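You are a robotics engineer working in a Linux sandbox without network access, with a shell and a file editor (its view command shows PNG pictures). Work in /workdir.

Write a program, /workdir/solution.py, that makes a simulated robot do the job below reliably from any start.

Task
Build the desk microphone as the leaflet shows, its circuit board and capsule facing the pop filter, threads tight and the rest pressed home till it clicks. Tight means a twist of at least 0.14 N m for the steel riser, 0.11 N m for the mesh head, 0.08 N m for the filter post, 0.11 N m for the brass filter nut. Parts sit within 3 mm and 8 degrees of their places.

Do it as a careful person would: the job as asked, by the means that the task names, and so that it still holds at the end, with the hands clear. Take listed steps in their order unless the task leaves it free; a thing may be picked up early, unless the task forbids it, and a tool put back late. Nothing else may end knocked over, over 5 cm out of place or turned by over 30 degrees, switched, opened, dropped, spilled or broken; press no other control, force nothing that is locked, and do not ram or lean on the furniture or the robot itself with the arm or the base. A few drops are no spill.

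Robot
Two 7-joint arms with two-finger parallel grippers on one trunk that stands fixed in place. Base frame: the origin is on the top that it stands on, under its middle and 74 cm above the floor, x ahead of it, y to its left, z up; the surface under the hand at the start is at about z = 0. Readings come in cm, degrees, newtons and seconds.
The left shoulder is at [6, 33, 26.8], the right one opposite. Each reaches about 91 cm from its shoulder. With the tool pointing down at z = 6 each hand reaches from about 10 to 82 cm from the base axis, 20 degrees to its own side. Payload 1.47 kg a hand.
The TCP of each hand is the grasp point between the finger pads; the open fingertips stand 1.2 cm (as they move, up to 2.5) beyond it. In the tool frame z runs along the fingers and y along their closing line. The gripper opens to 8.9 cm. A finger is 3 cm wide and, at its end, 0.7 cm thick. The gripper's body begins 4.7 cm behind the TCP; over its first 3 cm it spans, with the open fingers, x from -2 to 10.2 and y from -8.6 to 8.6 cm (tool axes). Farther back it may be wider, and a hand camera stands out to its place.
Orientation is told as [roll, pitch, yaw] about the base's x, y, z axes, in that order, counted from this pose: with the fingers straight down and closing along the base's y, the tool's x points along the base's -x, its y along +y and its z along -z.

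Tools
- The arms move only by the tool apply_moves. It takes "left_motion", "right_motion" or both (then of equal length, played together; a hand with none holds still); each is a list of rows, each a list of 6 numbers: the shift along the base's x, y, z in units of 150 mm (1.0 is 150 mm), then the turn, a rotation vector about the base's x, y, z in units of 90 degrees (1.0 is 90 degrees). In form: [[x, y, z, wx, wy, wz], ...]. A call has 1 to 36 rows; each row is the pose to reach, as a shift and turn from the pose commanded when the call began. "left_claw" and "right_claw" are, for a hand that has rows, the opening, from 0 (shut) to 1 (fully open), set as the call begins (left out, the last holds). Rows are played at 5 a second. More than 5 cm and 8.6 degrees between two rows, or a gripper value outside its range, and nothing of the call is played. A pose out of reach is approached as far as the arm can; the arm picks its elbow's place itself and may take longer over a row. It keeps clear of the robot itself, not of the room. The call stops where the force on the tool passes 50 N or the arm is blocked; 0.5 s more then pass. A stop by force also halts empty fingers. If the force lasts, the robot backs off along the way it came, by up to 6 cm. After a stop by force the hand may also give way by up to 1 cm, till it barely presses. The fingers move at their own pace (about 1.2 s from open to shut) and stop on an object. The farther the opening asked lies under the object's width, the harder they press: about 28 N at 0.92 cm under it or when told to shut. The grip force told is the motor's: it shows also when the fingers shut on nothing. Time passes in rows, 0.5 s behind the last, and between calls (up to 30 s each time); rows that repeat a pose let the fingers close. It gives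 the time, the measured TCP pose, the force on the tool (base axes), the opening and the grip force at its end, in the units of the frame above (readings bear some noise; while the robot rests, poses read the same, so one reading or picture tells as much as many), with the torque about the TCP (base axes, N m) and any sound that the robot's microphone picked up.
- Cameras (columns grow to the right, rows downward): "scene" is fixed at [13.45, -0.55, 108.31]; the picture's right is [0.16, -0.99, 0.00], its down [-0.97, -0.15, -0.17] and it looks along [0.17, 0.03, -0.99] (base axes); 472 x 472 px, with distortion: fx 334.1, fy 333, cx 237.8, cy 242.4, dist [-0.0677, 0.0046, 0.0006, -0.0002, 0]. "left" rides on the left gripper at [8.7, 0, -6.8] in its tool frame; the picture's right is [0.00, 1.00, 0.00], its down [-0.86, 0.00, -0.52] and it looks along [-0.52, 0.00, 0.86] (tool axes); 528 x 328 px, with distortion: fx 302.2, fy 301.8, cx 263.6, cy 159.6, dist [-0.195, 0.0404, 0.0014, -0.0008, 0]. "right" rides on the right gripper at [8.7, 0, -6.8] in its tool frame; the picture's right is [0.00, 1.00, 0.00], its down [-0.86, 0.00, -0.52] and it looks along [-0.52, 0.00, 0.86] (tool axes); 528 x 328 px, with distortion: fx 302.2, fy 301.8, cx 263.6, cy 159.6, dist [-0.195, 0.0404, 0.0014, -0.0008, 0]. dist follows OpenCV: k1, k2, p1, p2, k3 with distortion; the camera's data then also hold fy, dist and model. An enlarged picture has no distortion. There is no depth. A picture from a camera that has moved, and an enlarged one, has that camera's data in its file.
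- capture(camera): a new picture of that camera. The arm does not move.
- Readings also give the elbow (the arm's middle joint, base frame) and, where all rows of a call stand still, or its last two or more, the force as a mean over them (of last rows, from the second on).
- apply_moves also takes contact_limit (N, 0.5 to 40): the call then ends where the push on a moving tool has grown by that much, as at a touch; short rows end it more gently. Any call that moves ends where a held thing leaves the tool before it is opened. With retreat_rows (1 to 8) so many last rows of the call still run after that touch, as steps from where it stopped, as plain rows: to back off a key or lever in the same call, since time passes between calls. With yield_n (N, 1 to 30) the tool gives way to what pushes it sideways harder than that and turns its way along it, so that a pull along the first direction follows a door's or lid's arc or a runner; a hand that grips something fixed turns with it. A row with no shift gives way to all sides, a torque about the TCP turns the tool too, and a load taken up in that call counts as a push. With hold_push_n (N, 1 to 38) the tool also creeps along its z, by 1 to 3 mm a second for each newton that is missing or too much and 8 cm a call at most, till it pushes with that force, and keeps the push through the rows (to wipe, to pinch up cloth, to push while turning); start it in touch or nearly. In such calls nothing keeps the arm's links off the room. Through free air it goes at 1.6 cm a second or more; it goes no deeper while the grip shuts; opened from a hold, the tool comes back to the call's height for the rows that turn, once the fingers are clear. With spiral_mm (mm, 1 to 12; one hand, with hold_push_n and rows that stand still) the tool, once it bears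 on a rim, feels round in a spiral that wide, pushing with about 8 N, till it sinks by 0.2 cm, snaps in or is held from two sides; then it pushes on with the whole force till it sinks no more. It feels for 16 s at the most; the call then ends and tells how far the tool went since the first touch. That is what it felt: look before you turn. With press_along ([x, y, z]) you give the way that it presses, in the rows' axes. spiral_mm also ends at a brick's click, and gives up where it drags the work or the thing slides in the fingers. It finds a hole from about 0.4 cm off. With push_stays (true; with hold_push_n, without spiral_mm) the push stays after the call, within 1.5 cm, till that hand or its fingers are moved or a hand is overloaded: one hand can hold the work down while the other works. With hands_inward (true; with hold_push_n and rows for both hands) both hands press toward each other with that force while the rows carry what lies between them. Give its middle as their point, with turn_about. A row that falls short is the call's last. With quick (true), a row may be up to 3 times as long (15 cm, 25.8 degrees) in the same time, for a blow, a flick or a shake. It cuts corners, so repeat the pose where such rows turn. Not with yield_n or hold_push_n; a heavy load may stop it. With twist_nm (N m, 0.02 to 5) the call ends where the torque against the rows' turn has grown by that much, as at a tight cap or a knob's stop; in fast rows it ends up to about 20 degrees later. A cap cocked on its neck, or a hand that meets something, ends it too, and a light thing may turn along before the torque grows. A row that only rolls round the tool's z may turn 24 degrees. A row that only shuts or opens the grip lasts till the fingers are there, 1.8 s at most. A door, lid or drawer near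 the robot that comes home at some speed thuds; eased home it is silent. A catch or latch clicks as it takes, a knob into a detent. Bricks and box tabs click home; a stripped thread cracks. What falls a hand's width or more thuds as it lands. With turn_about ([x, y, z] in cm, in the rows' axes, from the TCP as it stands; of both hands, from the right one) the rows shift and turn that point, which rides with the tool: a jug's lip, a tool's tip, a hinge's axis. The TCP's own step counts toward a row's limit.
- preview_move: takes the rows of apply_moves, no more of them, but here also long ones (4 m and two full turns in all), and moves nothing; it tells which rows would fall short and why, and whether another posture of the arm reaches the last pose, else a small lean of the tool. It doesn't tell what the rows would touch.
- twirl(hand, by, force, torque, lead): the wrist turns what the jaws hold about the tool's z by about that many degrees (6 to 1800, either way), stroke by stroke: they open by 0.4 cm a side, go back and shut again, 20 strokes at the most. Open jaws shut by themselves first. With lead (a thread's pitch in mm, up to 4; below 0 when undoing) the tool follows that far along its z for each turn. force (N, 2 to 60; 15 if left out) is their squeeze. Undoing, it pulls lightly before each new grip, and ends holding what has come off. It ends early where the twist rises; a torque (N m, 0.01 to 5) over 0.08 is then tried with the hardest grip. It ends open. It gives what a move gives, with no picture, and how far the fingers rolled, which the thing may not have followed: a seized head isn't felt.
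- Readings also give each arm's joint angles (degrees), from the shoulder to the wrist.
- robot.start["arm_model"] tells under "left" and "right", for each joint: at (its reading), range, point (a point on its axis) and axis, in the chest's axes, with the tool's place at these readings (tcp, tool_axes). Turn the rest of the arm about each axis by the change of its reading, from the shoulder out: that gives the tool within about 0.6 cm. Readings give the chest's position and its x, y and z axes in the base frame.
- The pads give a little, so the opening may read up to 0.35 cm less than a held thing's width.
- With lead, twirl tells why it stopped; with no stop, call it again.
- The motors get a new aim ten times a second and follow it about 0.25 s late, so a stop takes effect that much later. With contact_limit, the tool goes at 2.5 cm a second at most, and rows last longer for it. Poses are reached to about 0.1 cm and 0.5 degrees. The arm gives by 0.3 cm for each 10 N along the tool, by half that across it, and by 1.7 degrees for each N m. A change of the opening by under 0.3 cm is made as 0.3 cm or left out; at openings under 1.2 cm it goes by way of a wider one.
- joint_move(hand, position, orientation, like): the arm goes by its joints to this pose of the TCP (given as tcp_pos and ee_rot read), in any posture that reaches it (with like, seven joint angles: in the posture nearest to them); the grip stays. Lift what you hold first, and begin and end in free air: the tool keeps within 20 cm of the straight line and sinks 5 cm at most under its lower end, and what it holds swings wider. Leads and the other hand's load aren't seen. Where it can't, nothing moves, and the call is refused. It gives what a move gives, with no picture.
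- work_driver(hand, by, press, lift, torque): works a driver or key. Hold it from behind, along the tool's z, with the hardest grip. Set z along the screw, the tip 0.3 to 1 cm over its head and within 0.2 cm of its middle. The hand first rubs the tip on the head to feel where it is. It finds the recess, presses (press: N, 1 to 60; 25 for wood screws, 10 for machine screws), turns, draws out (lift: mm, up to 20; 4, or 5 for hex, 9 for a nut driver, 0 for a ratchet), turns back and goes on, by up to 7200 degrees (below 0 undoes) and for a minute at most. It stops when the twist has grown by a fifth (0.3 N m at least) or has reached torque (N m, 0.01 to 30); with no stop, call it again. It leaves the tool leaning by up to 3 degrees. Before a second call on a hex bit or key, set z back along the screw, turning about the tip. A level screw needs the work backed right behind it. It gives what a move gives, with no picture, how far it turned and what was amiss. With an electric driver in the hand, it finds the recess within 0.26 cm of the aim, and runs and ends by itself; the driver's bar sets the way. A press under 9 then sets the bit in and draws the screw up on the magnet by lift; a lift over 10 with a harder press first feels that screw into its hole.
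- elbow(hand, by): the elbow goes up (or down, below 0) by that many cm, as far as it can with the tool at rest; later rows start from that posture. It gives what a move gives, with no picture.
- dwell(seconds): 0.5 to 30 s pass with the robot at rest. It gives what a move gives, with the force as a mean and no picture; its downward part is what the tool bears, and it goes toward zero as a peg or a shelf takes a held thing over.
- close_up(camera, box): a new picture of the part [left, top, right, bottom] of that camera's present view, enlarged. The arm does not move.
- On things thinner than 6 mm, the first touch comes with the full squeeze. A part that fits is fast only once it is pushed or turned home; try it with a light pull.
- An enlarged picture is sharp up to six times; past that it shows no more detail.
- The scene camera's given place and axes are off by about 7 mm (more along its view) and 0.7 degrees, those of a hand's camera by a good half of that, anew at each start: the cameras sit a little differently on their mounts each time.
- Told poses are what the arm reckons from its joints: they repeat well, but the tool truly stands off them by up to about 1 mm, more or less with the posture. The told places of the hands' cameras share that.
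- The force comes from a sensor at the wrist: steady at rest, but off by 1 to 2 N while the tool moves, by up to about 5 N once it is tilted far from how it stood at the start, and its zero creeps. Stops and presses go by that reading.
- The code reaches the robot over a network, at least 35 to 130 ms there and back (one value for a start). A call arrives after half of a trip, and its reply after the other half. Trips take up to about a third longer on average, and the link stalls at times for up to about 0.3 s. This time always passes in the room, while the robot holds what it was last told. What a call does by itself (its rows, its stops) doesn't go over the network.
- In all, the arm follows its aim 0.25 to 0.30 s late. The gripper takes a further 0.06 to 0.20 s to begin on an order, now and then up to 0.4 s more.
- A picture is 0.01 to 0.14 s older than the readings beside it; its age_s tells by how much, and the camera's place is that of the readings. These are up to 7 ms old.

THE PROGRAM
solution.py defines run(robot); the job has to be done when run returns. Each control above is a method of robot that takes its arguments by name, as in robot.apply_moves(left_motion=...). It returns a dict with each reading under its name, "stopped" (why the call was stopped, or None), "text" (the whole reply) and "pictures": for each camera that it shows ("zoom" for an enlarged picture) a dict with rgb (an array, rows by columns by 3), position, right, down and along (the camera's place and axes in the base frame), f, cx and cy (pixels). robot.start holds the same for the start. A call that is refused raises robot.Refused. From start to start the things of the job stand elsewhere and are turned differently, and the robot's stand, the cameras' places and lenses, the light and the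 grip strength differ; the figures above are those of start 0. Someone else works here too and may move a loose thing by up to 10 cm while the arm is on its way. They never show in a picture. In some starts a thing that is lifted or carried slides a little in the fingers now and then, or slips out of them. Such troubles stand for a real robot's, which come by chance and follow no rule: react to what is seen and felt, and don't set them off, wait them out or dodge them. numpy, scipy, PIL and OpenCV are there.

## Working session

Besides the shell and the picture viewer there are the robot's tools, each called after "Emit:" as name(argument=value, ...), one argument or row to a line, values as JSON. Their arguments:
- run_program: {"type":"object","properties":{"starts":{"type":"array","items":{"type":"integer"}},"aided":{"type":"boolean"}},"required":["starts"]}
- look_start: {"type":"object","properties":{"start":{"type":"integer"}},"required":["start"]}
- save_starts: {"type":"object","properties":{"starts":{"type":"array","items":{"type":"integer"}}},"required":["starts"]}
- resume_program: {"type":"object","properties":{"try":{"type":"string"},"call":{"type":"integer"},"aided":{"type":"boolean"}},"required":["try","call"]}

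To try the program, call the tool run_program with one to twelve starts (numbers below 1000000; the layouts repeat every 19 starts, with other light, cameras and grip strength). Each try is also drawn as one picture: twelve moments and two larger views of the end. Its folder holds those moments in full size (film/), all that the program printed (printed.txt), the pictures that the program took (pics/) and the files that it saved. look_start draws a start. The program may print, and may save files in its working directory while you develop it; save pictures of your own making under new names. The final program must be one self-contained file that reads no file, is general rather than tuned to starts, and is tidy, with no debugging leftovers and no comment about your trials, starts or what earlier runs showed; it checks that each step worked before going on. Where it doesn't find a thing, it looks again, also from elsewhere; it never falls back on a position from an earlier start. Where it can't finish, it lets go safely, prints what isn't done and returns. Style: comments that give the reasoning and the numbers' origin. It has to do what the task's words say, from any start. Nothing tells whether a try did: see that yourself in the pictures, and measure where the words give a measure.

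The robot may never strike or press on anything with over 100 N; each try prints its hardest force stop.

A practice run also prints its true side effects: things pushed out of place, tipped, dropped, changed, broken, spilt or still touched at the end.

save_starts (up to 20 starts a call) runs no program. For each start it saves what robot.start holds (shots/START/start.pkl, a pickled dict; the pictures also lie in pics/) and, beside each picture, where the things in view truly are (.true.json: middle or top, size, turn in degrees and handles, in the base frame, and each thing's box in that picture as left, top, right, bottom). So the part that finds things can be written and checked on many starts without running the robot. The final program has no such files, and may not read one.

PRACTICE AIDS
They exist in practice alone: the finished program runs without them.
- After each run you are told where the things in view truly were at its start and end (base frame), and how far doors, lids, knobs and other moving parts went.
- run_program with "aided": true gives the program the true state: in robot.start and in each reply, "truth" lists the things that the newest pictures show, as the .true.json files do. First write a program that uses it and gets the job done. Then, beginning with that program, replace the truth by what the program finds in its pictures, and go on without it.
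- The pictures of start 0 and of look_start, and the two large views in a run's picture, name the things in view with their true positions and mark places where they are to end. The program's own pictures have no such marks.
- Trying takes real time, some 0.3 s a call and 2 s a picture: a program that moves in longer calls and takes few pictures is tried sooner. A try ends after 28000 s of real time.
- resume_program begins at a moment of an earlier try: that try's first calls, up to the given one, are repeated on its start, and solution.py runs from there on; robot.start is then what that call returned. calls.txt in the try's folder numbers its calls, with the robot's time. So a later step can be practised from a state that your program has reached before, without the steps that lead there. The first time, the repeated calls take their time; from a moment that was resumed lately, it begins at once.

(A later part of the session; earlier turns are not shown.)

```bash
cd /workdir && cat src/j_bench.py src/k_plan.py
```

```text
# ======================================================================================
# The bench: what is known to stand where, and the looking that keeps this true.
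# ======================================================================================
LEAST_MERIT = 0.65      # see recognise: a true reading scores 0.75 or more
LOOK_DOWN = 31.2        # the tool's pitch at which its camera looks straight down

# Camera places and tool yaws for the left hand; the right one mirrors them. The first three
# together show all of the bench; the others show it again with the fingers elsewhere.
LOOKOUTS = [((58, 20, 56), 180), ((42, 48, 56), 180), ((24, 20, 56), 0),
            ((44, 4, 48), 180), ((30, 52, 48), 0), ((56, 42, 48), 180), ((20, 4, 48), 0)]


def thickness(mask):
    """For each pixel of a mask, its distance from the mask's border."""
    return cv2.distanceTransform(mask.astype(np.uint8), cv2.DIST_L2, 5)


def patches_of(mask):
    count, labels = cv2.connectedComponents(mask.astype(np.uint8))
    areas = np.bincount(labels.ravel())
    return (labels == k for k in range(1, count) if areas[k] > 20)


class Bench:
    def __init__(self, robot):
        self.hands = [Hand(robot, side) for side in ('left', 'right')]
        self.foot = Part('foot')
        self.loose = [Part(name) for name in ORDER[1:]]
        self.seats = {}         # the parts that are built in, with their poses in the foot's axes
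        self.clutter = Clutter()

    def standing(self):
        return [part for part in [self.foot] + self.loose if part.T is not None]

    def missing(self):
        return [part for part in [self.foot] + self.loose if part.T is None]

    def foot_yaw(self):
        return heading(self.foot.T[:3, 0])

    def built_in(self, part, seat):
        self.loose.remove(part)
        self.seats[part] = seat
        self.foot.solids = self.foot.solids + moved(part.solids, seat)

    def things(self, hand, without=()):
        """What this hand has to keep clear of while the other one is parked."""
        places = [(part, part.T) for part in self.standing()]
        places += [(part, self.foot.T @ seat) for part, seat in self.seats.items() if self.foot.T is not None]
        found = [balls(apply(T, part.cloud), 0.15) for part, T in places if part not in without]
        for each in self.hands:
            base = each.chain.shoulder * [1, 1, 0]      # the robot keeps 7 cm from an arm's flange, 6 from its column
            found += [balls([base], 7.0), rod(base, each.chain.shoulder, 6.0)]
            if each is not hand:
                joints = each.chain.forward(each.rest[1])[0]
                found += [rod(joints[1], joints[3], 8), rod(joints[3], joints[6], 8)]
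        return np.vstack(found + [MAST, self.clutter.balls])

    # ---- moves of an empty hand
    def withdraw(self, hand):
        if hand.height < HIGH - 1:
            found = way_up(hand.chain, hand.q, hand.T, hand_shape(hand.opening), self.things(hand))
            hand.follow(found[0] if found else way(hand.T, shifted(hand.T, Z * (HIGH - hand.height))))

    def park(self, hand):
        if not hand.parked:
            self.withdraw(hand)
            hand.jump(*hand.rest)
            hand.parked = True

    def ready(self, hand):
        """Parks the other hand, and lifts this one to where it may swing."""
        for other in self.hands:
            if other is not hand:
                self.park(other)
        self.withdraw(hand)
        if hand.opening < FULL_OPENING - 0.5:
            hand.jaws(FULL_OPENING)     # out of the camera's way

    # ---- looking
    def survey(self):
        """Both cameras are calibrated and look the whole bench over."""
        for hand in self.hands:
            hand.rise(max(0, HIGH + 4 - hand.height))
        for hand in self.hands:
            calibrated = False
            for lookout in LOOKOUTS[:3]:
                self.go_to_lookout(hand, *lookout)
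                calibrated = calibrated or hand.calibrate()
                self.look(hand)

    def search(self):
        """Looks for what is missing, first near where it was last seen, then everywhere and more closely."""
        for eager in (False, True):
            left = [(hand, *lookout) for hand in self.hands for lookout in (LOOKOUTS if eager else LOOKOUTS[:4])]
            while left and self.missing():
                near = next((part.last_seen for part in self.missing() if part.last_seen is not None), 40 * X)
                left.sort(key=lambda item: np.linalg.norm((np.multiply(item[1], [1, item[0].outward, 1]) - near)[:2]))
                hand = left[0][0]
                self.go_to_lookout(*left.pop(0))
                self.look(hand, eager)

    def go_to_lookout(self, hand, place, yaw):
        R = tool_axes(yaw, LOOK_DOWN)
        T = pose(np.multiply(place, [1, hand.outward, 1]) - R @ TOLD_MOUNT[:3, 3], R)
        self.ready(hand)
        hand.jump(T, hand.postures(T)[0])

    def look(self, hand, eager=False):
        """Checks the known parts in a wide picture, and examines whatever else stands on the bench."""
        view = hand.view()
        scale = view.scale(view.at_height(view.centre, 0))
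        colours = Colours(view, hand.cast, scale)
        for part in self.standing():
            core = thickness(view.cover(part.solids, part.T)) > 0.45 * scale
            if colours.bench[core].sum() > 0.15 * core.sum():
                part.lose()
        examined = np.zeros_like(view.blocked)
        while True:
            known = np.any([view.cover(part.solids, part.T, 0.6 * scale) for part in self.standing()] + [0 * examined], 0)
            blob, parts = self.next_blob(view, colours, scale, known, examined, eager)
            if blob is None:
                break
            rows, columns = np.nonzero(blob)
            low, high = np.array([columns.min(), rows.min()]), np.array([columns.max(), rows.max()])
            outline = [view.at_height(pixel, 0) for pixel in (low, high, (low[0], high[1]), (high[0], low[1]))]
            spread = np.clip(max(high - low) / scale / 2 - 1.5, 1.0, 4.0)
            found = self.identify(hand, parts, outline, view.at_height((low + high) / 2, 0), spread)
            taken = view.cover(found.solids, found.T, 1.2 * scale) if found else blob
            examined |= taken if (taken & blob & ~examined).any() else blob
        # Small patches amid the bench are parts and their shadows; they hide no clutter.
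        free = colours.bench | known
        for patch in patches_of(~free & ~view.blocked):
            if patch.sum() < 60 * scale ** 2 and not (patch[[0, -1]].any() or patch[:, [0, -1]].any()):
                free |= patch
        self.clutter.carve(view, thickness(free | view.blocked) > 0.4 * scale)

    def next_blob(self, view, colours, scale, known, examined, eager):
        """The unexplained patch that is most likely a part, and the parts that it could be."""
        unknown = ~(colours.bench | view.blocked | known)
        core = thickness(unknown) > 3.6 * scale        # only the foot is thicker than 7 cm
        best = 0.25 if eager else 0.75, None, None
        if self.foot.T is None:
            for patch in patches_of(core & ~examined):
                if 12 < patch.sum() / scale ** 2 < 120 and self.in_reach(view, patch):
                    return thickness(~patch) < 3.6 * scale, [self.foot]
        whole = thickness(np.pad(~view.blocked, 1))[1:-1, 1:-1] > 2
        for patch in patches_of(unknown & ~examined & (thickness(~core) > 4.2 * scale)):
            if 1.2 < patch.sum() / scale ** 2 < 110 and (colours.evidence[patch] > 0.9).sum() > 0.3 * scale ** 2 \
                    and (eager or whole[patch].all()) and self.in_reach(view, patch):
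                around = thickness(~patch)
                alone = (colours.bench | known)[(around > 0.3 * scale) & (around < 1.0 * scale)].mean()
                best = max(best, (alone, patch, self.loose), key=lambda item: item[0])
        return best[1:] if self.loose else (None, None)

    def in_reach(self, view, patch):
        p = view.at_height(np.argwhere(patch).mean(0)[::-1], 0)
        return 0 < p[0] < 76 and abs(p[1]) < 72 and all(np.linalg.norm((p - hand.chain.shoulder)[:2]) > 7 for hand in self.hands)

    def identify(self, hand, parts, outline, at, spread, expected=None):
        """Which of the parts stands within this outline, going by an enlarged picture; its pose is noted."""
        view = hand.view(outline, 1.8)
        for other in self.standing():
            if other is not expected:
                view.blocked |= view.cover(other.solids, other.T, 0.15 * view.scale(at))
        for merit, part, T in recognise(parts, view, hand.cast, at, spread):
            if merit > LEAST_MERIT and (part.T is None or part is expected or merit > part.merit - 0.1):
                part.T, part.merit = T, merit
                return part
        return None

    def inspect(self, hand, part):
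        """Measures a part from close by, just before it is taken."""
        self.look(hand)
        if part.T is not None:
            at = hand.T @ hand.mount[:, 3]
            at = part.centre() + (part.centre() - at[:3]) * part.centre()[2] / (at[2] - part.centre()[2])
            if self.identify(hand, self.loose, apply(part.T, part.corners), at, 1.2, part) is not part:
                part.lose()
        if part.T is None:
            raise Setback(f"the {part.name} isn't where it was")


# ======================================================================================
# The leaflet's steps, and how each part is held and carried.
# ======================================================================================
Loose = namedtuple('Loose', '')
Snap = namedtuple('Snap', 'opening top')                # fingertips this far apart press on it at this height
Thread = namedtuple('Thread', 'turn stroke tight goal')     # degrees till it seats, the longest stroke, the task's twist

# Heights are those of the part's underside over the bench, and were felt with the part in the hand.
#   home: built in;  sits: gone in, before it is pressed or screwed;  rim: the top of what it goes onto;
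#   sight: from here the camera sees that top under the part;
#   width: of the part between the jaws;  tips: the fingertips' height over its underside.
Step = namedtuple('Step', 'xy home sits rim sight width tips finish')
MAIN = (0, 0)
STEPS = {
    'riser': Step(MAIN, 1.6, 2.3, 2.7, 5.3, 2.2, 1.5, Thread(1040, 150, 0.14, 0.19)),
    'mount': Step(MAIN, 5.62, 5.75, 6.6, 10.8, 5.76, 0.3, Snap(3.9, 2.49)),
    'frame': Step(MAIN, 7.27, 7.38, 8.11, 13.6, 3.2, 3.0, Snap(2.2, 6.6)),
    'board': Step(MAIN, 9.77, 9.77, 13.87, 16.9, 1.6, 0.2, Loose()),
    'sleeve': Step(MAIN, 9.27, 9.27, 13.87, 18.9, 4.04, 2.5, Loose()),
    'deck': Step(MAIN, 13.87, 14.0, 14.27, 19.3, 3.28, 0.85, Snap(1.4, 2.0)),
    'capsule': Step(MAIN, 15.87, 16.0, 16.67, 19.7, 0.9, 1.3, Snap(0, 3.82)),
    'ring': Step(MAIN, 14.57, 14.57, 19.7, 21.2, 4.16, 0.12, Loose()),
    'head': Step(MAIN, 15.17, 15.5, 19.7, 22.2, 4.0, 2.5, Thread(1040, 150, 0.11, 0.15)),
    'post': Step(POST_XY, 1.6, 1.9, 2.4, 6.8, 1.35, 9.9, Thread(890, 150, 0.08, 0.15)),
    'filter': Step(POST_XY, 13.75, 13.75, 16.0, 21.5, 0.56, 3.9, Loose()),
    'nut': Step(POST_XY, 14.9, 15.4, 16.0, 18.7, 2.0, 0.55, Thread(2160, 70, 0.11, 0.15)),
}

# Where a part that is out of upright is taken to be turned: a stretch of even width near its balance point.
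WAISTS = {'riser': (0, 0, 2.6), 'mount': (0, 0, 0.9), 'frame': (0, 0, 1.25), 'board': (0, 0, 0.45),
          'sleeve': (0, 0, 2.5), 'deck': (0, 0, 1.2), 'capsule': (0, 0, 2.45), 'ring': (0, 0, 0.3),
          'head': (0, 0, 3.0), 'post': (0, 0, 5.0), 'filter': (0, -5.62, 4.38), 'nut': (0, 0, 0.9)}
STEEPEST = 66           # degrees of the tool's pitch on the bench; at 68 its cable guard touches
LEAST_SLACK = 0.8       # cm by which the jaws are at least wider than a part as they pass it

# A way to take a part: the tool's pose, the opening on the part, the part's axes when it is put down again.
Grip = namedtuple('Grip', 'T width R merit')


def hold_of(name):
    """The tool's pose in a part's axes when it is held from above to be built in. The jaws lie on the
    frame's rails, and on the faces of the board, the capsule and the filter (there near its balance point)."""
    step = STEPS[name]
    return pose([0, -4.83 * (name == 'filter'), step.tips + tip_reach(step.width)],
                tool_axes(-90 * (name in ('board', 'capsule', 'filter'))))


def building_grips(part):
    return [Grip(part.T @ spin @ hold_of(part.name), STEPS[part.name].width, part.T[:3, :3], 0) for spin in part.spins()]


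def side_grip(part, point, R, turn=0):
    """The grip with the tool's axes R on this point of a part that is then pitched by turn; None if there is
    none. The point comes as far inside the pads as it can with the fingertips off the bench both times."""
    pitch = rot(R[:, 1], turn)
    after = part.resting(pitch @ part.T[:3, :3], np.zeros(3))
    aside, deep = (a.ravel() for a in np.mgrid[-1.3:1.31:0.1, 0.1:1.55:0.05])
    merit = np.minimum(np.minimum(deep, 1.55 - np.abs(aside)), 1.0) + 0.02 * (deep - np.abs(aside))
    for axes, height in ((R, point[2]), (pitch @ R, apply(after @ inv(part.T), point)[2])):
        merit[height - axes[2, 0] * aside + axes[2, 2] * deep - 1.55 * abs(axes[2, 0]) < 0.1] = 0
    best = merit.argmax()
    local = (apply(part.T, part.points) - point) @ R + [aside[best], 0, -deep[best]]
    across = local[(np.abs(local[:, 0]) < 1.55) & (local[:, 2] < 0) & (local[:, 2] > -4), 1]
    if merit[best] < 0.1 or len(across) == 0 or np.ptp(across) > FULL_OPENING - LEAST_SLACK - 0.2:
        return None
    width = np.ptp(across)
    T = pose(point + R @ [-aside[best], across.min() + width / 2, deep[best] - tip_reach(width)], R)
    if gap(T, hand_shape(width + LEAST_SLACK), balls(apply(part.T, part.cloud), 0)) < 0.1:
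        return None
    return Grip(T, width, after[:3, :3], 3 * merit[best])


def turning_grips(part):
    """The hand leans toward the part's top as it takes it, and the other way as it puts it down upright.
    A part that is upside down gets as far as lying, and is then taken again."""
    tilt, grips = part.tilt(), []
    point = apply(part.T, WAISTS[part.name])
    point[2] += 0.25 * (point[2] < 0.8)         # the rim of a flat disc is held in its upper half
    tops = range(0, 360, 30) if tilt > 175 else [heading(part.T[:3, 2])]
    if part.name in EITHER_END:
        tops = [tops[0], tops[0] + 180]
    for top in tops:
        for lean in {min(max(round(tilt) - pitch, 0), 35) for pitch in (45, 60, STEEPEST)}:
            turn = min(tilt, lean + STEEPEST)
            grip = side_grip(part, point, tool_axes(top + 180, -lean), turn)
            if grip:
                grips.append(grip._replace(merit=grip.merit - 0.05 * (tilt - turn) - 0.01 * (turn - lean)))
    return grips


def shifting_grips(part):
    """Any way to take a part just to put it down elsewhere: also by its ends, or with the hand leaning."""
    if part.tilt() < 5:
        step = STEPS[part.name]
        holds = [part.T @ spin @ hold_of(part.name) for spin in part.spins()]
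        places = [(T[:3, 3] * [1, 1, 0] + Z * min(step.tips + 0.9, part.height - 0.2), yaw_of(T) + half)
                  for T in holds for half in (0, 180)[:1 + (part.name == 'filter')]]
    else:
        waist, top = apply(part.T, WAISTS[part.name]), heading(part.T[:3, 2])
        places = [(waist, top), (waist, top + 180), (part.centre(), top + 90), (part.centre(), top - 90)]
    grips = [(side_grip(part, point, tool_axes(yaw, pitch)), abs(pitch) / 20 + (k > 1 and part.tilt() > 5))
             for k, (point, yaw) in enumerate(places) for pitch in (0, -20, 20, -35, 40)]
    return [grip._replace(merit=-cost) for grip, cost in grips if grip]


def next_grips(part):
    return building_grips(part) if part.tilt() < 5 else turning_grips(part)


def seat_goals(bench, hand, load):
    """The ways to build the held part in, best first. Each is a list of the tool's poses: for sighting
    the target, at home, and along the stroke of a thread."""
    part, step = load.part, STEPS[load.part.name]
    beneath = [built for built in bench.seats if STEPS[built.name].xy == step.xy and built.name != 'filter']
    things = bench.things(hand, [part, bench.foot] + beneath)
    shape = hand_shape(step.width + 1.0)
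    # The filter is squared later on, so it may go on askew where the wrist is at its limit.
    spins = [pose(R=rot(Z, angle)) for angle in (0, 12, -12)] if part.name == 'filter' else part.spins()
    homes = [bench.foot.T @ pose([*step.xy, step.home]) @ spin @ inv(load.G) for spin in spins]
    sights = [shifted(T, Z * (step.sight - step.home)) for T in homes]
    rooms = np.array([gap(T, shape, things) for T in homes])
    longest = step.finish.stroke // SPIN if isinstance(step.finish, Thread) else 0
    options = []
    for k in np.flatnonzero(rooms > 0.15):
        if is_clear(way(sights[k], homes[k]), shape, things, 0.0):
            for steps in {longest, longest * 2 // 3, longest // 2, longest // 3}:
                stroke = np.arange(k, k - steps - 1, -1) % len(homes)       # clockwise, seen from above
                if rooms[stroke].min() > 0.15:
                    merit = min(rooms[stroke].min(), 2.5) + 0.3 * steps - 3 * (part.name == 'filter' and k > 0)
                    options.append((merit, [sights[k]] + [homes[i] for i in stroke]))
    return [poses for _, poses in sorted(options, key=lambda option: -option[0])]


def bench_goals(bench, hand, load):
    """The ways to put the held part down, on free spots from which it can be taken further."""
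    part, things = load.part, bench.things(hand, [load.part])
    low = things[things[:, 2] < 25]
    spots = np.mgrid[20:57:3.0, -45:46:3.0, 0:1].reshape(3, -1).T
    free = ((cdist(spots[:, :2], low[:, :2]) - low[:, 3]).min(1) - part.size / 2).clip(max=7)
    # An arm works best 28 to 48 cm from its shoulder; that holds for this one, and for the one nearer the foot.
    builder = min(bench.hands, key=lambda each: each.strain(bench.foot.T[:3, 3]))
    cost = (hand.strain(spots) + builder.strain(spots) - free + 0.05 * np.linalg.norm(spots - part.centre(), axis=1)
            + 0.3 * (22 - np.linalg.norm(spots - bench.foot.centre(), axis=1)).clip(min=0))
    shape, tried = hand_shape(load.width + 1.6), []
    for k in np.argsort(cost):
        if free[k] < 1.5 or len(tried) >= 12 or any(np.linalg.norm(spots[k] - spot) < 6 for spot in tried):
            continue
        tried.append(spots[k])
        trial = copy.copy(part)
        rests = [part.resting(rot(Z, yaw) @ load.R, spots[k]) for yaw in range(0, 360, 20)]
        # A hand that leans far keeps clear of its joints' limits when it points across the arm.
        outward = heading(spots[k] - hand.chain.shoulder)
        for trial.T in sorted(rests, key=lambda S: abs(abs(wrap(yaw_of(S @ inv(load.G)) - outward)) - 80)):
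            T = trial.T @ inv(load.G)
            if gap(T, shape, things) > 1.0 and hand.postures(T) and any(
                    gap(then.T, hand_shape(then.width + 1.6), things) > 1.0 and builder.postures(then.T)
                    for then in next_grips(trial)):
                yield [shifted(T, 2.5 * Z), T]


def carry_ways(bench, hand, q, start, load, goals, effort):
    """Clear ways from start to the goals, each with its goal. The hand is upright while it travels. Low ways
    come first, since they are safe for a part that slips; ways that bend forward get round the robot."""
    things = bench.things(hand, [load.part])
    shape, shoulder = hand_shape(load.width, load), hand.chain.shoulder
    lifted = shifted(start, 2 * Z)
    for goal in goals:
        end = goal[0]
        yaw = wrap(yaw_of(end) - yaw_of(start))
        swing = wrap(heading(end[:3, 3] - shoulder) - heading(start[:3, 3] - shoulder))
        for long_way in (False, True):
            wrist = q[6] + hand.outward * (yaw - 360 * np.sign(yaw) * long_way - swing - np.array([0, SPIN * (len(goal) - 2)]))
            if np.abs(wrist).max() > 180:
                continue
            leaning = int(max(angle_between(T[:3, 2], -Z) for T in (start, end)) > 10)
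            for out in (0, 10):
                for lift in (4, 8, 13, 19, 26, 33)[leaning:]:
                    A = shifted(start, Z * lift + X * out * (start[0, 3] < 32))
                    B = shifted(end, Z * max(2, A[2, 3] - end[2, 3]) + X * out * (end[0, 3] < 32))
                    poses = (through(lifted, A, upright(A)) + way(upright(A), upright(B), long_way=long_way)
                             + through(upright(B), B, shifted(end, 2 * Z), end))
                    if is_clear([lifted] + poses, shape, things):
                        if traced(hand.chain, q, poses + goal[1:], things) is not None:
                            yield way(start, lifted, 1.0) + poses, goal
                        break
            effort -= 1
        if effort <= 0:
            return


# back: from the grip to where the hand last looks;  descent: from a high pose, taken in the posture q, down to there
Plan = namedtuple('Plan', 'part grips hand grip opening back descent q onward')


def approaches(part, grip):
    """The part is looked at once more from 7 cm back: with the tool upright, or else leaning as it will grip."""
    top = apply(part.T, part.corners)[:, 2].max()
    back = Z * max(7, top + 4.5 - grip.T[2, 3])
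    yield back, upright(shifted(grip.T, back))
    if angle_between(grip.T[:3, 2], -Z) > 10:
        for back in (grip.T[:3, 2] * back[2] / grip.T[2, 2], back):
            yield back, shifted(grip.T, back)


def plan_taking(bench, part, grips, goals):
    """The hand and the grip with which a part can be taken and brought to one of the goals; None if none can."""
    options, candidates = [], grips(part)
    for hand in bench.hands:
        things = bench.things(hand, [part])
        strain = hand.strain(part.centre()) + hand.strain(bench.foot.T[:3, 3])
        for grip in candidates:
            room = gap(grip.T, hand_shape(grip.width + LEAST_SLACK), things)
            if room > 0.15 and not any(hand is other and alike(grip.T, T, 1, 25) for other, T in part.shunned):
                for q in hand.postures(grip.T):
                    merit = min(room, 2.5) + grip.merit - 0.3 * strain - 0.004 * abs(q[6]) - 0.05 * max(0, 25 - hand.chain.margin(q))
                    options.append((merit, hand, things, grip, room, q))
    failures = dict.fromkeys(bench.hands, 0)
    for _, hand, things, grip, room, q in sorted(options, key=lambda option: -option[0]):
        opening = min(grip.width + np.clip(2 * room, LEAST_SLACK, 1.8), FULL_OPENING)
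        shape, load = hand_shape(opening), Load(part, inv(grip.T) @ part.T, grip.width, grip.R)
        for back, eye in approaches(part, grip) if failures[hand] < 4 else ():
            rise = through(grip.T, shifted(grip.T, back), eye)
            q_eye = traced(hand.chain, q, rise, things) if is_clear([grip.T] + rise, shape, things, 0.0) else None
            higher = q_eye is not None and way_up(hand.chain, q_eye, eye, shape, things)
            if higher:
                for poses, goal in carry_ways(bench, hand, q, grip.T, load, goals(bench, hand, load), 8):
                    return Plan(part, grips, hand, grip, opening, back, ([eye] + higher[0])[::-1], higher[1],
                                rise[::-1] + [grip.T] + poses + goal[1:])
                failures[hand] += 1
                break
    return None
```

```bash
cd /workdir && cat src/l_work.py src/m_build.py src/n_run.py spy.py mk2.sh plansim.py dev.py
```

```text
# ======================================================================================
# Taking, carrying and putting down.
# ======================================================================================
def take(bench, plan):
    """Goes down to the part, looking at it from high and from close by, and shuts the jaws on it."""
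    part, hand = plan.part, plan.hand
    bench.ready(hand)
    part.shunned.append((hand, plan.grip.T))        # if this attempt fails, the next takes another grip
    hand.jump(plan.descent[0], plan.q)
    if not hand.can_follow(plan.descent[1:] + plan.onward):
        raise Setback(f"the {hand.side} arm can't take the {part.name} that way")
    before = [(each, each.centre()) for each in bench.standing()]
    bench.look(hand)
    if any(each.T is None or np.linalg.norm(each.centre() - centre) > 1 for each, centre in before):
        part.shunned.pop()
        raise Setback('something has been moved')
    hand.follow(plan.descent[1:] + plan.descent[-1:], plan.opening)
    bench.inspect(hand, part)
    grip = min(plan.grips(part), key=lambda grip: sum(apart(grip.T, plan.grip.T) / np.array([1, 10])), default=None)
    if grip is None or not alike(grip.T, plan.grip.T, 1.5, 15) or abs(grip.width - plan.grip.width) > 0.4:
        part.shunned.pop()
        raise Setback(f'the {part.name} lies otherwise than it seemed')
    over = shifted(grip.T, plan.back)
    if not is_clear([over] + way(over, grip.T), hand_shape(hand.opening), bench.things(hand, [part]), -0.15):
        raise Setback(f'the {part.name} is too close to something')
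    hand.follow(through(hand.T, over))
    if hand.go(grip.T, step=0.5, contact_limit=5) and not alike(hand.T, grip.T, 0.3, 3):
        hand.go(over)
        raise Setback(f'the hand met something on its way to the {part.name}')
    G = inv(hand.T) @ part.T
    G[1, 3] = (inv(grip.T) @ part.T)[1, 3]      # the jaws centre it
    hand.jaws(0)
    if not -0.45 < hand.opening - grip.width < 0.25:    # the pads give a little
        hand.jaws(plan.opening)
        hand.go(over)
        raise Setback(f'the jaws missed the {part.name}')
    hand.load, part.shunned = Load(part, G, hand.opening, grip.R), []


def carry(bench, hand, goals):
    """Brings the held part to the first of the goals that it can, and returns that goal."""
    for poses, goal in carry_ways(bench, hand, hand.q, hand.T, hand.load, goals(bench, hand, hand.load), 40):
        if hand.can_follow(poses + goal[1:]):
            hand.follow(poses + poses[-1:])
            return goal
    raise Setback(f'there is no way to carry the {hand.load.part.name}')


def let_go(hand, slack):
    """Opens the jaws and lifts them off the part."""
    load, hand.load = hand.load, None
    top = apply(hand.T @ load.G, load.part.corners)[:, 2].max()
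    hand.jaws(load.width + slack)
    hand.rise(top + 1 - headroom(hand.T, hand_shape(hand.opening)), step=1.0)


def put_down(bench, hand):
    """Lowers the held part onto a free spot till the bench is felt."""
    goal = carry(bench, hand, bench_goals)[-1]
    zero = hand.force
    for _ in range(3):      # the sensor's noise may end the way down early
        if not hand.go(shifted(goal, -0.8 * Z), step=0.12, contact_limit=2.5) or (hand.force - zero)[2] > 1.5:
            break
    hand.ease(zero)
    hand.load.part.T, hand.load.part.merit = goal @ hand.load.G, 0.0
    let_go(hand, 1.6)


# ======================================================================================
# Building a part in.
# ======================================================================================
def measure_foot(bench, hand):
    """Measures the foot anew by its outline: it may have been moved, or have turned with a thread."""
    view, foot = hand.view(), bench.foot
    if hand.load:
        view.blocked |= view.cover(hand.load.part.solids, hand.T @ hand.load.G, 6)
    sight = edges_of(foot.solids, view)
    T = settle(sight, foot.T, (X, Y), 1.5, Z, 6)
    T, support = fit_edges([sight], T, freedom([0.5 * X, 0.5 * Y], [3 * Z]))
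    if support < 0.2:
        foot.lose()
        raise Setback("the foot isn't where it was")
    foot.T = T
    return support


def measure_held(hand):
    """Measures how the part sits in the fingers. They fix it along y, but it can slide and swivel between them."""
    part, G = hand.load[:2]
    view = hand.view(apply(hand.T @ G, part.corners), 1.0)
    view.blocked[:] = False
    sight = edges_of(part.solids, view, placed(finger_solids(hand.opening)[::4], hand.T))
    x, y, z = hand.T[:3, :3].T
    T = settle(sight, hand.T @ G, (x, 0.3 * y), 0.6, y, 4)
    T, support = fit_edges([sight], T, freedom([0.3 * x, 0.1 * y, 0.05 * z], [2 * y]))
    hand.load = hand.load._replace(G=inv(hand.T) @ T)
    return support


def measure_target(bench, hand, step):
    """Measures the top of what the part goes onto, and returns the foot's pose that goes with it."""
    foot, part = bench.foot, hand.load.part
    target = [solid for solid in foot.solids[1:] if np.linalg.norm(solid.place[:2, 3] - step.xy) < 1
              and apply(solid.place, solid.corners())[:, 2].max() > step.rim - 5.6]
    others = placed([solid for solid in foot.solids if solid not in target], foot.T)
    corners = np.vstack([apply(foot.T @ solid.place, solid.corners()) for solid in target])
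    view = hand.view(corners[corners[:, 2] > step.rim - 5.6], 1.0)
    view.blocked |= view.cover(part.solids, hand.T @ hand.load.G, 4)
    sight = edges_of(target, view, others)
    T = settle(sight, foot.T, (X, Y), 0.6)
    return fit_edges([sight], T, freedom([0.3 * X, 0.3 * Y, 0.03 * Z], [2 * Z] * (part.name == 'board')))


def aim(bench, hand, step, goal):
    """Brings the held part right over its seat, and returns the seat's pose."""
    spin = inv(bench.foot.T @ pose([*step.xy, step.home])) @ goal[1] @ hand.load.G
    measure_foot(bench, hand)
    measure_held(hand)
    T, support = measure_target(bench, hand, step)
    seat = T @ pose([*step.xy, step.home]) @ spin
    seat[:3, :3] = align(seat[:3, 2], Z) @ seat[:3, :3]
    over = shifted(seat, Z * (step.rim + 0.8 - step.home)) @ inv(hand.load.G)
    hand.follow(way(hand.T, over, 1.0) + [over])
    return seat


def insert(hand, step):
    """Lowers the part till it sits. Where it stops short, it is pushed lightly, then felt round with."""
    def short():
        return (hand.T @ hand.load.G)[2, 3] - step.sits

    hand.rest_a_moment()
    zero = hand.force
    for _ in range(6):
        hand.rise(-short() - 0.4, step=0.15, contact_limit=3)
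        before = short()
        hand.push(5)
        if short() < 0.15:
            hand.ease(zero, (1, 1, 0))
            hand.ease(zero)
            return
        if short() > before - 0.2:
            hand.push(8, spiral_mm=3)
        hand.ease(zero)
    raise Setback(f"the {hand.load.part.name} doesn't go in")


def press(hand, seat, step):
    """Presses a part home with the fingertips, since it would slide through the jaws before it snaps."""
    over = pose([*seat[:2, 3], step.home + step.finish.top + tip_reach(step.finish.opening) + 0.9], tool_axes(yaw_of(hand.T)))
    hand.jaws(step.finish.opening)
    hand.follow(way(hand.T, over) + [over] * 3)
    zero = hand.force
    hand.rise(-1.3, step=0.12, contact_limit=3)
    for force in (8, 14, 20, 25, 30, 35):
        if 'snap' in hand.sounds:
            break
        hand.ease(zero, (1, 1, 0))      # the arm's give turns a part of the push sideways
        hand.push(force)
    hand.rise(2.5, step=0.5)
    return 'snap' in hand.sounds


class Wrench:
    """The hand at work on a thread: it turns the part through a window of yaws, lets go, and turns back."""

    def __init__(self, hand, step, window):
        self.hand, self.step, self.window = hand, step, window
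        self.axis, self.width = (hand.T @ hand.load.G)[:3, 3], hand.load.width
        self.first, self.total = yaw_of(hand.T), 0.0
        hand.load = None

    def roll(self, by, pace, **options):
        """Turns clockwise, by pace degrees a row. Returns whether a limit among the options ended that."""
        start, count = self.hand.T, int(np.ceil(abs(by) / pace))
        poses = [turned(start, rot(Z, -by * (k + 1) / count), self.axis) for k in range(count)]
        stopped = self.hand.follow(poses + poses[-1:], **options)
        self.total += wrap(yaw_of(start) - yaw_of(self.hand.T) - by / 2) + by / 2
        return stopped

    def start_pose(self):
        step = self.step
        height = step.sits - (step.sits - step.home) * min(1.0, self.total / step.finish.turn)
        return pose([*self.axis[:2], height + step.tips + tip_reach(self.width)], tool_axes(self.first))

    def release(self):
        self.hand.jaws(self.width + 1.0)

    def grip(self):
        """Takes hold at the window's beginning. Returns the twist that is read with nothing held."""
        hand, start = self.hand, self.start_pose()
        hand.follow(way(hand.T, start, swing=8) + [start] * 3)
        force, torque = hand.force, hand.torque[2]
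        hand.jaws(0)
        if abs(hand.opening - self.width) > 0.4:
            raise Setback('the part that is to be screwed on is no longer between the jaws')
        self.axis[:2] += ((hand.force - force) * GIVE)[:2]      # the jaws have found the true axis
        return torque

    def run_down(self):
        while self.total < 1.6 * self.step.finish.turn:
            seated = self.roll(self.window, 8, hold_push_n=3, twist_nm=0.05)
            self.release()
            if seated:
                return
            self.grip()

    def tighten(self):
        """Returns the twist that the thread bore in the end."""
        goal, twist = self.step.finish.goal, 0.0
        for _ in range(3):
            slack = self.grip()
            self.roll(min(self.window, 50), 1.5, twist_nm=goal)
            self.hand.rest_a_moment()
            twist = max(twist, self.hand.torque[2] - slack)
            self.release()
            if twist > 1.25 * self.step.finish.tight:
                break
        return twist


def square_filter(bench, hand, yaw):
    """The nut drags the filter round as it comes down. Shutting the jaws on the disc turns it back."""
    yaw = bench.foot_yaw() + 90 + 180 * round((yaw - bench.foot_yaw() - 90) / 180)
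    over_nut = shifted(hand.T, 7 * Z)
    T = pose(apply(bench.foot.T @ pose([*POST_XY, 0]), [0, -5.0, 20.7]), tool_axes(yaw))
    over = shifted(T, Z * (over_nut[2, 3] - T[2, 3]))
    hand.go(over_nut, step=1.0)
    hand.jaws(7.2)
    hand.follow(through(over_nut, over))
    hand.go(T, step=0.5, contact_limit=4)
    hand.jaws(0)
    hand.rest_a_moment()
    hand.jaws(3.0)
    hand.follow(through(hand.T, over, over_nut))


def build_in(bench, hand):
    part, step = hand.load.part, STEPS[hand.load.part.name]
    goal = carry(bench, hand, seat_goals)
    seat = aim(bench, hand, step, goal)
    hand.sounds = ''
    insert(hand, step)
    bench.built_in(part, pose([*step.xy, step.home]))
    if isinstance(step.finish, Thread):
        wrench = Wrench(hand, step, SPIN * (len(goal) - 2))
        wrench.run_down()
        if part.name == 'nut':
            square_filter(bench, hand, wrench.first - wrench.window / 2)
        twist = wrench.tighten()
        print(part.name, 'turned', round(wrench.total), 'twist', round(twist, 3))
        hand.rise(part.height - step.tips + 1, step=1.0)
    else:
        let_go(hand, 1.0)
    if isinstance(step.finish, Snap):
        print(part.name, 'snap', press(hand, seat, step))


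# ======================================================================================
# The job.
# ======================================================================================
class GiveUp(Exception):
    pass


def hindrances(bench, part):
    """The part itself, and then the parts near it or near its seat, the nearest first."""
    places = np.array([part.centre(), apply(bench.foot.T, [*STEPS[part.name].xy, 0])])
    spans = {other: cdist([other.centre()], places).min() - other.height for other in bench.loose if other.T is not None}
    return sorted((other for other in spans if spans[other] < 18), key=lambda other: (other is not part, spans[other]))


def advance(bench, part, cleared):
    """Does the next thing that the part needs: it is built in, or turned upright, or room is made for that."""
    ready = part.tilt() < 5
    plan = plan_taking(bench, part, next_grips, seat_goals if ready else bench_goals)
    if plan:
        take(bench, plan)
        return (build_in if ready else put_down)(bench, plan.hand)
    for other in hindrances(bench, part):
        plan = other not in cleared and plan_taking(bench, other, shifting_grips, bench_goals)
        if plan:
            take(bench, plan)
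            cleared.add(other)
            return put_down(bench, plan.hand)
    raise GiveUp(f'there is no way to take the {part.name}')


def work_on(bench, part):
    cleared = set()
    for _ in range(14):
        try:
            for hand in bench.hands:
                if hand.load:
                    put_down(bench, hand)
            bench.search()
            if part.T is None or bench.foot.T is None:
                raise GiveUp(f"the {(part if part.T is None else bench.foot).name} can't be found")
            advance(bench, part, cleared)
        except Setback as setback:
            print(f'Setback: {setback}.')
        if part in bench.seats:
            return
    raise GiveUp(f'the {part.name} could not be built in')


def run(robot):
    bench = Bench(robot)
    try:
        bench.survey()
        for part in list(bench.loose):
            work_on(bench, part)
    except GiveUp as reason:
        print(f'Not done: {reason}.')
    for hand in bench.hands:
        bench.park(hand)


# ---------------- development only ----------------
import pickle, sys, time, traceback, os, builtins
np.set_printoptions(precision=2, suppress=True, linewidth=200)
class S: truth = {}; n = 0; t = 0; views = []; bench = None; stack = []; seen = {}
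def log(*a):
    with open('log.txt', 'a') as f: builtins.print(f'[{S.n} {S.t:.0f}s]', *a, file=f)
def detail(*a):
    with open('detail.txt', 'a') as f: builtins.print(f'[{S.n} {S.t:.0f}s]', *a, file=f)
def print(*a):
    log('##', *a); detail('##', *a)
def _name(t):
    return t['name'].split()[-1]
class Spy:
    def __init__(self, robot):
        self.r, self.start, self.Refused = robot, robot.start, robot.Refused
    def __getattr__(self, name):
        f = getattr(self.r, name)
        def g(**k):
            S.n += 1
            try: r = f(**k)
            except self.Refused as e:
                detail(name, 'REFUSED', e); raise
            S.t = r.get('time_s', S.t)
            if r.get('truth'):
                S.truth = {_name(t): t for t in r['truth']}
                for n, t in S.truth.items():
                    old = S.seen.get(n); S.seen[n] = t
                    busy = S.bench and (n == getattr(S, 'part', None) and any(x in S.stack for x in ('build_in', 'put_down')))
                    if old and 'centre' in t and not busy and np.linalg.norm(np.subtract(t['centre'], old['centre'])) > 0.35:
                        log('   MOVES', n, old['centre'], '->', t['centre'], 'tilt', t.get('tilt'), '/'.join(S.stack))
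            if name in ('apply_moves', 'joint_move', 'dwell'):
                side = k.get('hand') or ('left' if 'left_motion' in k else 'right' if 'right_motion' in k else S.side); S.side = side
                opts = {a: (round(b, 2) if isinstance(b, float) else b) for a, b in k.items() if not a.endswith('motion') and a not in ('position', 'orientation', 'like', 'hand')}
                t = S.truth.get(getattr(S, 'part', None), {})
                heard = [l for l in r['text'].split('\n') if l.startswith('heard')]
                detail(S.stack[-1:] and S.stack[-1], name[0], side[0], len(k.get(side + '_motion', [])), opts, np.array(r[side + '_tcp_pos']), np.array(r[side + '_ee_rot']).round(1),
                       'F', np.array(r[side + '_contact_force']).round(1), 'tz', r[side + '_torque'][2], 'w', r[side + '_width'], '|', t.get('centre'), t.get('yaw'), t.get('tilt'), (r['stopped'] or '')[:70], *heard)
                if heard and 'snap' not in heard[0]: log('   HEARD', *heard, '/'.join(S.stack))
                if r['stopped'] and not ({'contact_limit', 'twist_nm', 'spiral_mm'} & set(k)): log('   STOP', r['stopped'][:120], '/'.join(S.stack))
            if name == 'preview_move' and 'fall short' in r['text']: detail('preview', r['text'][-200:])
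            return r
        return g
def err(part, T, R=None):
    t = S.truth.get(part.name)
    if t is None or T is None: return 'no truth'
    d = part.centre(T) - t['centre']
    if R is not None: d = d @ R
    s = f"{d} tilt {angle_between(T[:3, 2], Z):.1f}/{t.get('tilt', 0)}"
    if part.name in ROLLS and t.get('tilt', 0) < 20: s += f" yaw {wrap(heading(T[:3, 0]) - t['yaw'], PERIOD.get(part.name, 360)):.1f}"
    return s
def spy_on(owner, name, before=None, after=None):
    f = globals()[name] if owner is None else getattr(owner, name)
    def g(*a, **k):
        S.stack.append(name)
        try:
            pre = before(*a) if before else None
            r = f(*a, **k)
            if after: after(r, pre, *a)
            return r
        finally: S.stack.pop()
    if owner is None: globals()[name] = g
    else: setattr(owner, name, g)
_view = Hand.view
def view(self, points=None, margin=1.0):
    v = _view(self, points, margin); b = S.bench
    S.views.append(dict(n=S.n, tag='/'.join(S.stack), side=self.side, jpg=cv2.imencode('.png', v.rgb)[1], f=v.focal, c=v.centre, dist=v.dist, T=self.T, mount=self.mount, cast=self.cast, opening=self.opening, q=self.q,
                        truth=S.truth, part=getattr(S, 'part', None), load=self.load and (self.load.part.name, *self.load[1:]), poses={p.name: p.T for p in [b.foot] + b.loose}, seats={p.name: s for p, s in b.seats.items()}))
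    return v
Hand.view = view
def _take(bench, plan):
    S.part = plan.part.name
    log('TAKE', plan.part.name, plan.hand.side, plan.grips.__name__, 'at', plan.grip.T[:3, 3].round(1), 'yaw %.0f lean %.0f' % (yaw_of(plan.grip.T), angle_between(plan.grip.T[:3, 2], -Z)), 'w %.2f/%.2f' % (plan.grip.width, plan.opening))
spy_on(None, 'take', _take, lambda r, pre, b, p: log('   taken w', p.hand.opening, err(p.part, p.hand.T @ p.hand.load.G, p.hand.T[:3, :3])))
spy_on(Bench, 'inspect', None, lambda r, pre, b, h, p: log('   inspect %.2f' % p.merit, err(p, p.T, h.T[:3, :3])))
spy_on(Bench, 'identify', None, lambda r, pre, b, h, parts, o, at, *a: None if len(a) > 1 else log('   identify', at.round(0)[:2], r and f'{r.name} {r.merit:.2f} {err(r, r.T)}'))
spy_on(Hand, 'calibrate', None, lambda r, pre, h: log('   calibrate', h.side, r, (inv(TOLD_MOUNT) @ h.mount)[:3, 3], rotvec(inv(TOLD_MOUNT) @ h.mount), h.cast))
spy_on(None, 'measure_foot', None, lambda r, pre, b, h: log('   foot %.2f' % r, err(b.foot, b.foot.T, h.T[:3, :3])))
spy_on(None, 'measure_held', lambda h: err(h.load.part, h.T @ h.load.G, h.T[:3, :3]), lambda r, pre, h: log('   held %.2f' % r, pre, '->', err(h.load.part, h.T @ h.load.G, h.T[:3, :3])))
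def _target(r, pre, b, h, step):
    t = S.truth.get('foot')
    if t: log('   target %.2f' % r[1], (apply(r[0], [*step.xy, 0]) - (np.multiply(t['centre'], [1, 1, 0]) + rot(Z, t['yaw']) @ [step.xy[0] - 1.9, step.xy[1] - 1.0, 0])) @ h.T[:3, :3])
spy_on(None, 'measure_target', None, _target)
spy_on(None, 'insert', lambda h, s: S.n, lambda r, pre, h, s: log('   inserted in', S.n - pre, 'calls; z %.2f' % ((h.T @ h.load.G)[2, 3] - s.sits), err(h.load.part, h.T @ h.load.G, h.T[:3, :3])))
def _built(r, pre, b, h):
    t = S.truth.get(S.part, {}); p = [p for p in b.seats if p.name == S.part][0]
    log('   BUILT', S.part, err(p, b.foot.T @ b.seats[p]))
spy_on(None, 'build_in', None, _built)
spy_on(None, 'put_down', None, lambda r, pre, b, h: log('   put down', [err(p, p.T) + str(p.centre().round(0)) for p in b.loose if p.name == S.part]))
for _n in ('carry', 'aim', 'press', 'let_go', 'square_filter'): spy_on(None, _n)
for _n in ('look', 'search', 'survey', 'withdraw', 'park'): spy_on(Bench, _n)
for _n in ('run_down', 'tighten'): spy_on(Wrench, _n)
_init = Bench.__init__
def init(self, robot):
    _init(self, robot); S.bench = self
Bench.__init__ = init
_run = run
def run(robot):
    t0 = time.time()
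    try: _run(Spy(robot))
    except Exception: log('CRASH', traceback.format_exc()[-1500:])
    pickle.dump(S.views, open('views.pkl', 'wb'))
    log('END real %.0f s cpu %.0f s' % (time.time() - t0, time.process_time()), len(S.views), 'views')
#!/bin/sh
# ./mk2.sh [extra files] -> solution.py = src pieces + extras
cd /workdir; cat src/[a-z]_*.py "$@" > solution.py
# offline planner test on true layouts (no vision, no physics)
from dev import *
from layouts import layout
import sys,time,types
exec(src(*'abcdefghijk'))
def fake(s):
    st=pickle.load(open(f'shots/{s}/start.pkl','rb')); r=types.SimpleNamespace(start=st); b=Bench(r); L=layout(s)
    if s==1: L['nut']=dict(centre=[19,-13,.7],yaw=0,tilt=0)
    for P in [b.foot]+b.loose:
        t=L.get(P.name)
        if t is None: t=dict(centre=[45,-40,1],yaw=0,tilt=90*(P.name=='riser'))
        c=np.array([*t['centre'][:2],0.])
        if P.name=='foot': R=rot(Z,t['yaw']); P.T=pose(c-R@[1.9,1,0],R)
        else: P.T=P.resting(rot(Z,t['yaw']*(P.name in ROLLS or t['tilt']>0))@min(P.rests,key=lambda R:abs(angle_between(R[:,2],Z)-t['tilt'])),c)
    C=b.clutter; cells=C.cells; f=cells[...,0]>76
    for n in ('leaflet','station'):
        if n in L:
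            t=L[n]; l=(cells-[*t['centre'][:2],0])@rot(Z,t['yaw']); m=(abs(l[...,0])<t['size'][0]/2)&(abs(l[...,1])<t['size'][1]/2)&(l[...,2]<t['size'][2])
            if n=='leaflet': m&=l[...,2]<(l[...,1]+t['size'][1]/2)*26.5/13+1
            f|=m
    C.filled=f; C.balls=balls(cells[f&~binary_erosion(f,border_value=1)],0.8*CELL)
    return b
if __name__=='__main__':
  for s in map(int,sys.argv[1:]):
    b=fake(s); out=[]; t00=time.time()
    for part in list(b.loose):
        for it in range(4):
            t0=time.time(); up=part.tilt()<5; kind='B' if up else 'T'
            plan=plan_taking(b,part,next_grips,seat_goals if up else bench_goals)
            if plan is None: kind='S'; plan=plan_taking(b,part,shifting_grips,bench_goals)
            if plan is None: out.append(f'{part.name}:FAIL({time.time()-t0:.0f}s)'); break
            h=plan.hand; load=Load(part,inv(plan.grip.T)@part.T,plan.grip.width,plan.grip.R)
            q=traced(h.chain,plan.q,plan.descent+way(plan.descent[-1],plan.grip.T),np.array([[0,0,99,0.]]))
            if q is None: out.append('NOTRACE'); q=h.postures(plan.grip.T)[0]
            w=next(carry_ways(b,h,q,plan.grip.T,load,(seat_goals if kind=='B' else bench_goals)(b,h,load),40),None)
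            if w is None: out.append(f'{part.name}:NOCARRY'); break
            dt=time.time()-t0
            out.append(f"{part.name[:3]}:{kind}{h.side[0]}"+(f"[{(len(w[1])-2)*SPIN}]" if len(w[1])>2 else '')+(f'({dt:.0f}s)' if dt>3 else ''))
            if kind=='B': break
            part.T=w[1][-1]@load.G
            if part.tilt()<5 and part.name not in ROLLS: part.T=pose(part.T[:3,3])
        st=STEPS[part.name]; b.built_in(part,pose([*st.xy,st.home]))
    print(s,' '.join(out),f'{time.time()-t00:.0f}s',flush=True)
import pickle,glob,numpy as np,cv2
from PIL import Image
np.set_printoptions(precision=3,suppress=True,linewidth=170)
def data(run):
    D=pickle.load(open(run+'/data.pkl','rb'))
    for d in D: d['z']['rgb']=cv2.imdecode(d['z']['rgb'],1)
    return D
def sheet(ims,cols,scale=1,out='/tmp/m.png',gamma=0.7,labels=None):
    ims=[np.array(i) for i in ims]
    ims=[cv2.resize((255*(i/255.)**gamma).astype(np.uint8),None,fx=scale,fy=scale,interpolation=cv2.INTER_AREA if scale<1 else cv2.INTER_CUBIC) for i in ims]
    h=max(i.shape[0] for i in ims); w=max(i.shape[1] for i in ims)
    W=np.zeros((h*((len(ims)+cols-1)//cols),w*cols,3),np.uint8)
    for k,i in enumerate(ims):
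        if i.ndim==2: i=np.dstack([i]*3)
        if labels: i=cv2.putText(np.ascontiguousarray(i),str(labels[k]),(2,11),0,.4,(255,255,0),1)
        W[k//cols*h:k//cols*h+i.shape[0],k%cols*w:k%cols*w+i.shape[1]]=i
    Image.fromarray(W).save(out)
def src(*names):
    import glob
    return ''.join(open(f).read() for n in names for f in sorted(glob.glob(f'/workdir/src/{n}_*.py')))
def views(run):
    return pickle.load(open(f'/workdir/runs/{run}/views.pkl','rb'))
LOADER='''
def mkview(d):
    v=View(dict(rgb=cv2.imdecode(d['jpg'],1),f=d['f'][0],fy=d['f'][1],cx=d['c'][0],cy=d['c'][1],dist=d['dist']),d['T']@d['mount'])
    v.blocked=v.cover(finger_solids(d['opening']),d['T'],0.01*v.focal[0]); return v
def draw(v,solids,T,im=None,col=(255,0,0),others=()):
    im=v.rgb.copy() if im is None else im
    p,_=edges_of(solids,v,others)[1](T)
    for u in v.project(p).round().astype(int): cv2.circle(im,tuple(u.tolist()),1,col,-1) if abs(u).max()<5000 else 0
    return im
'''
```

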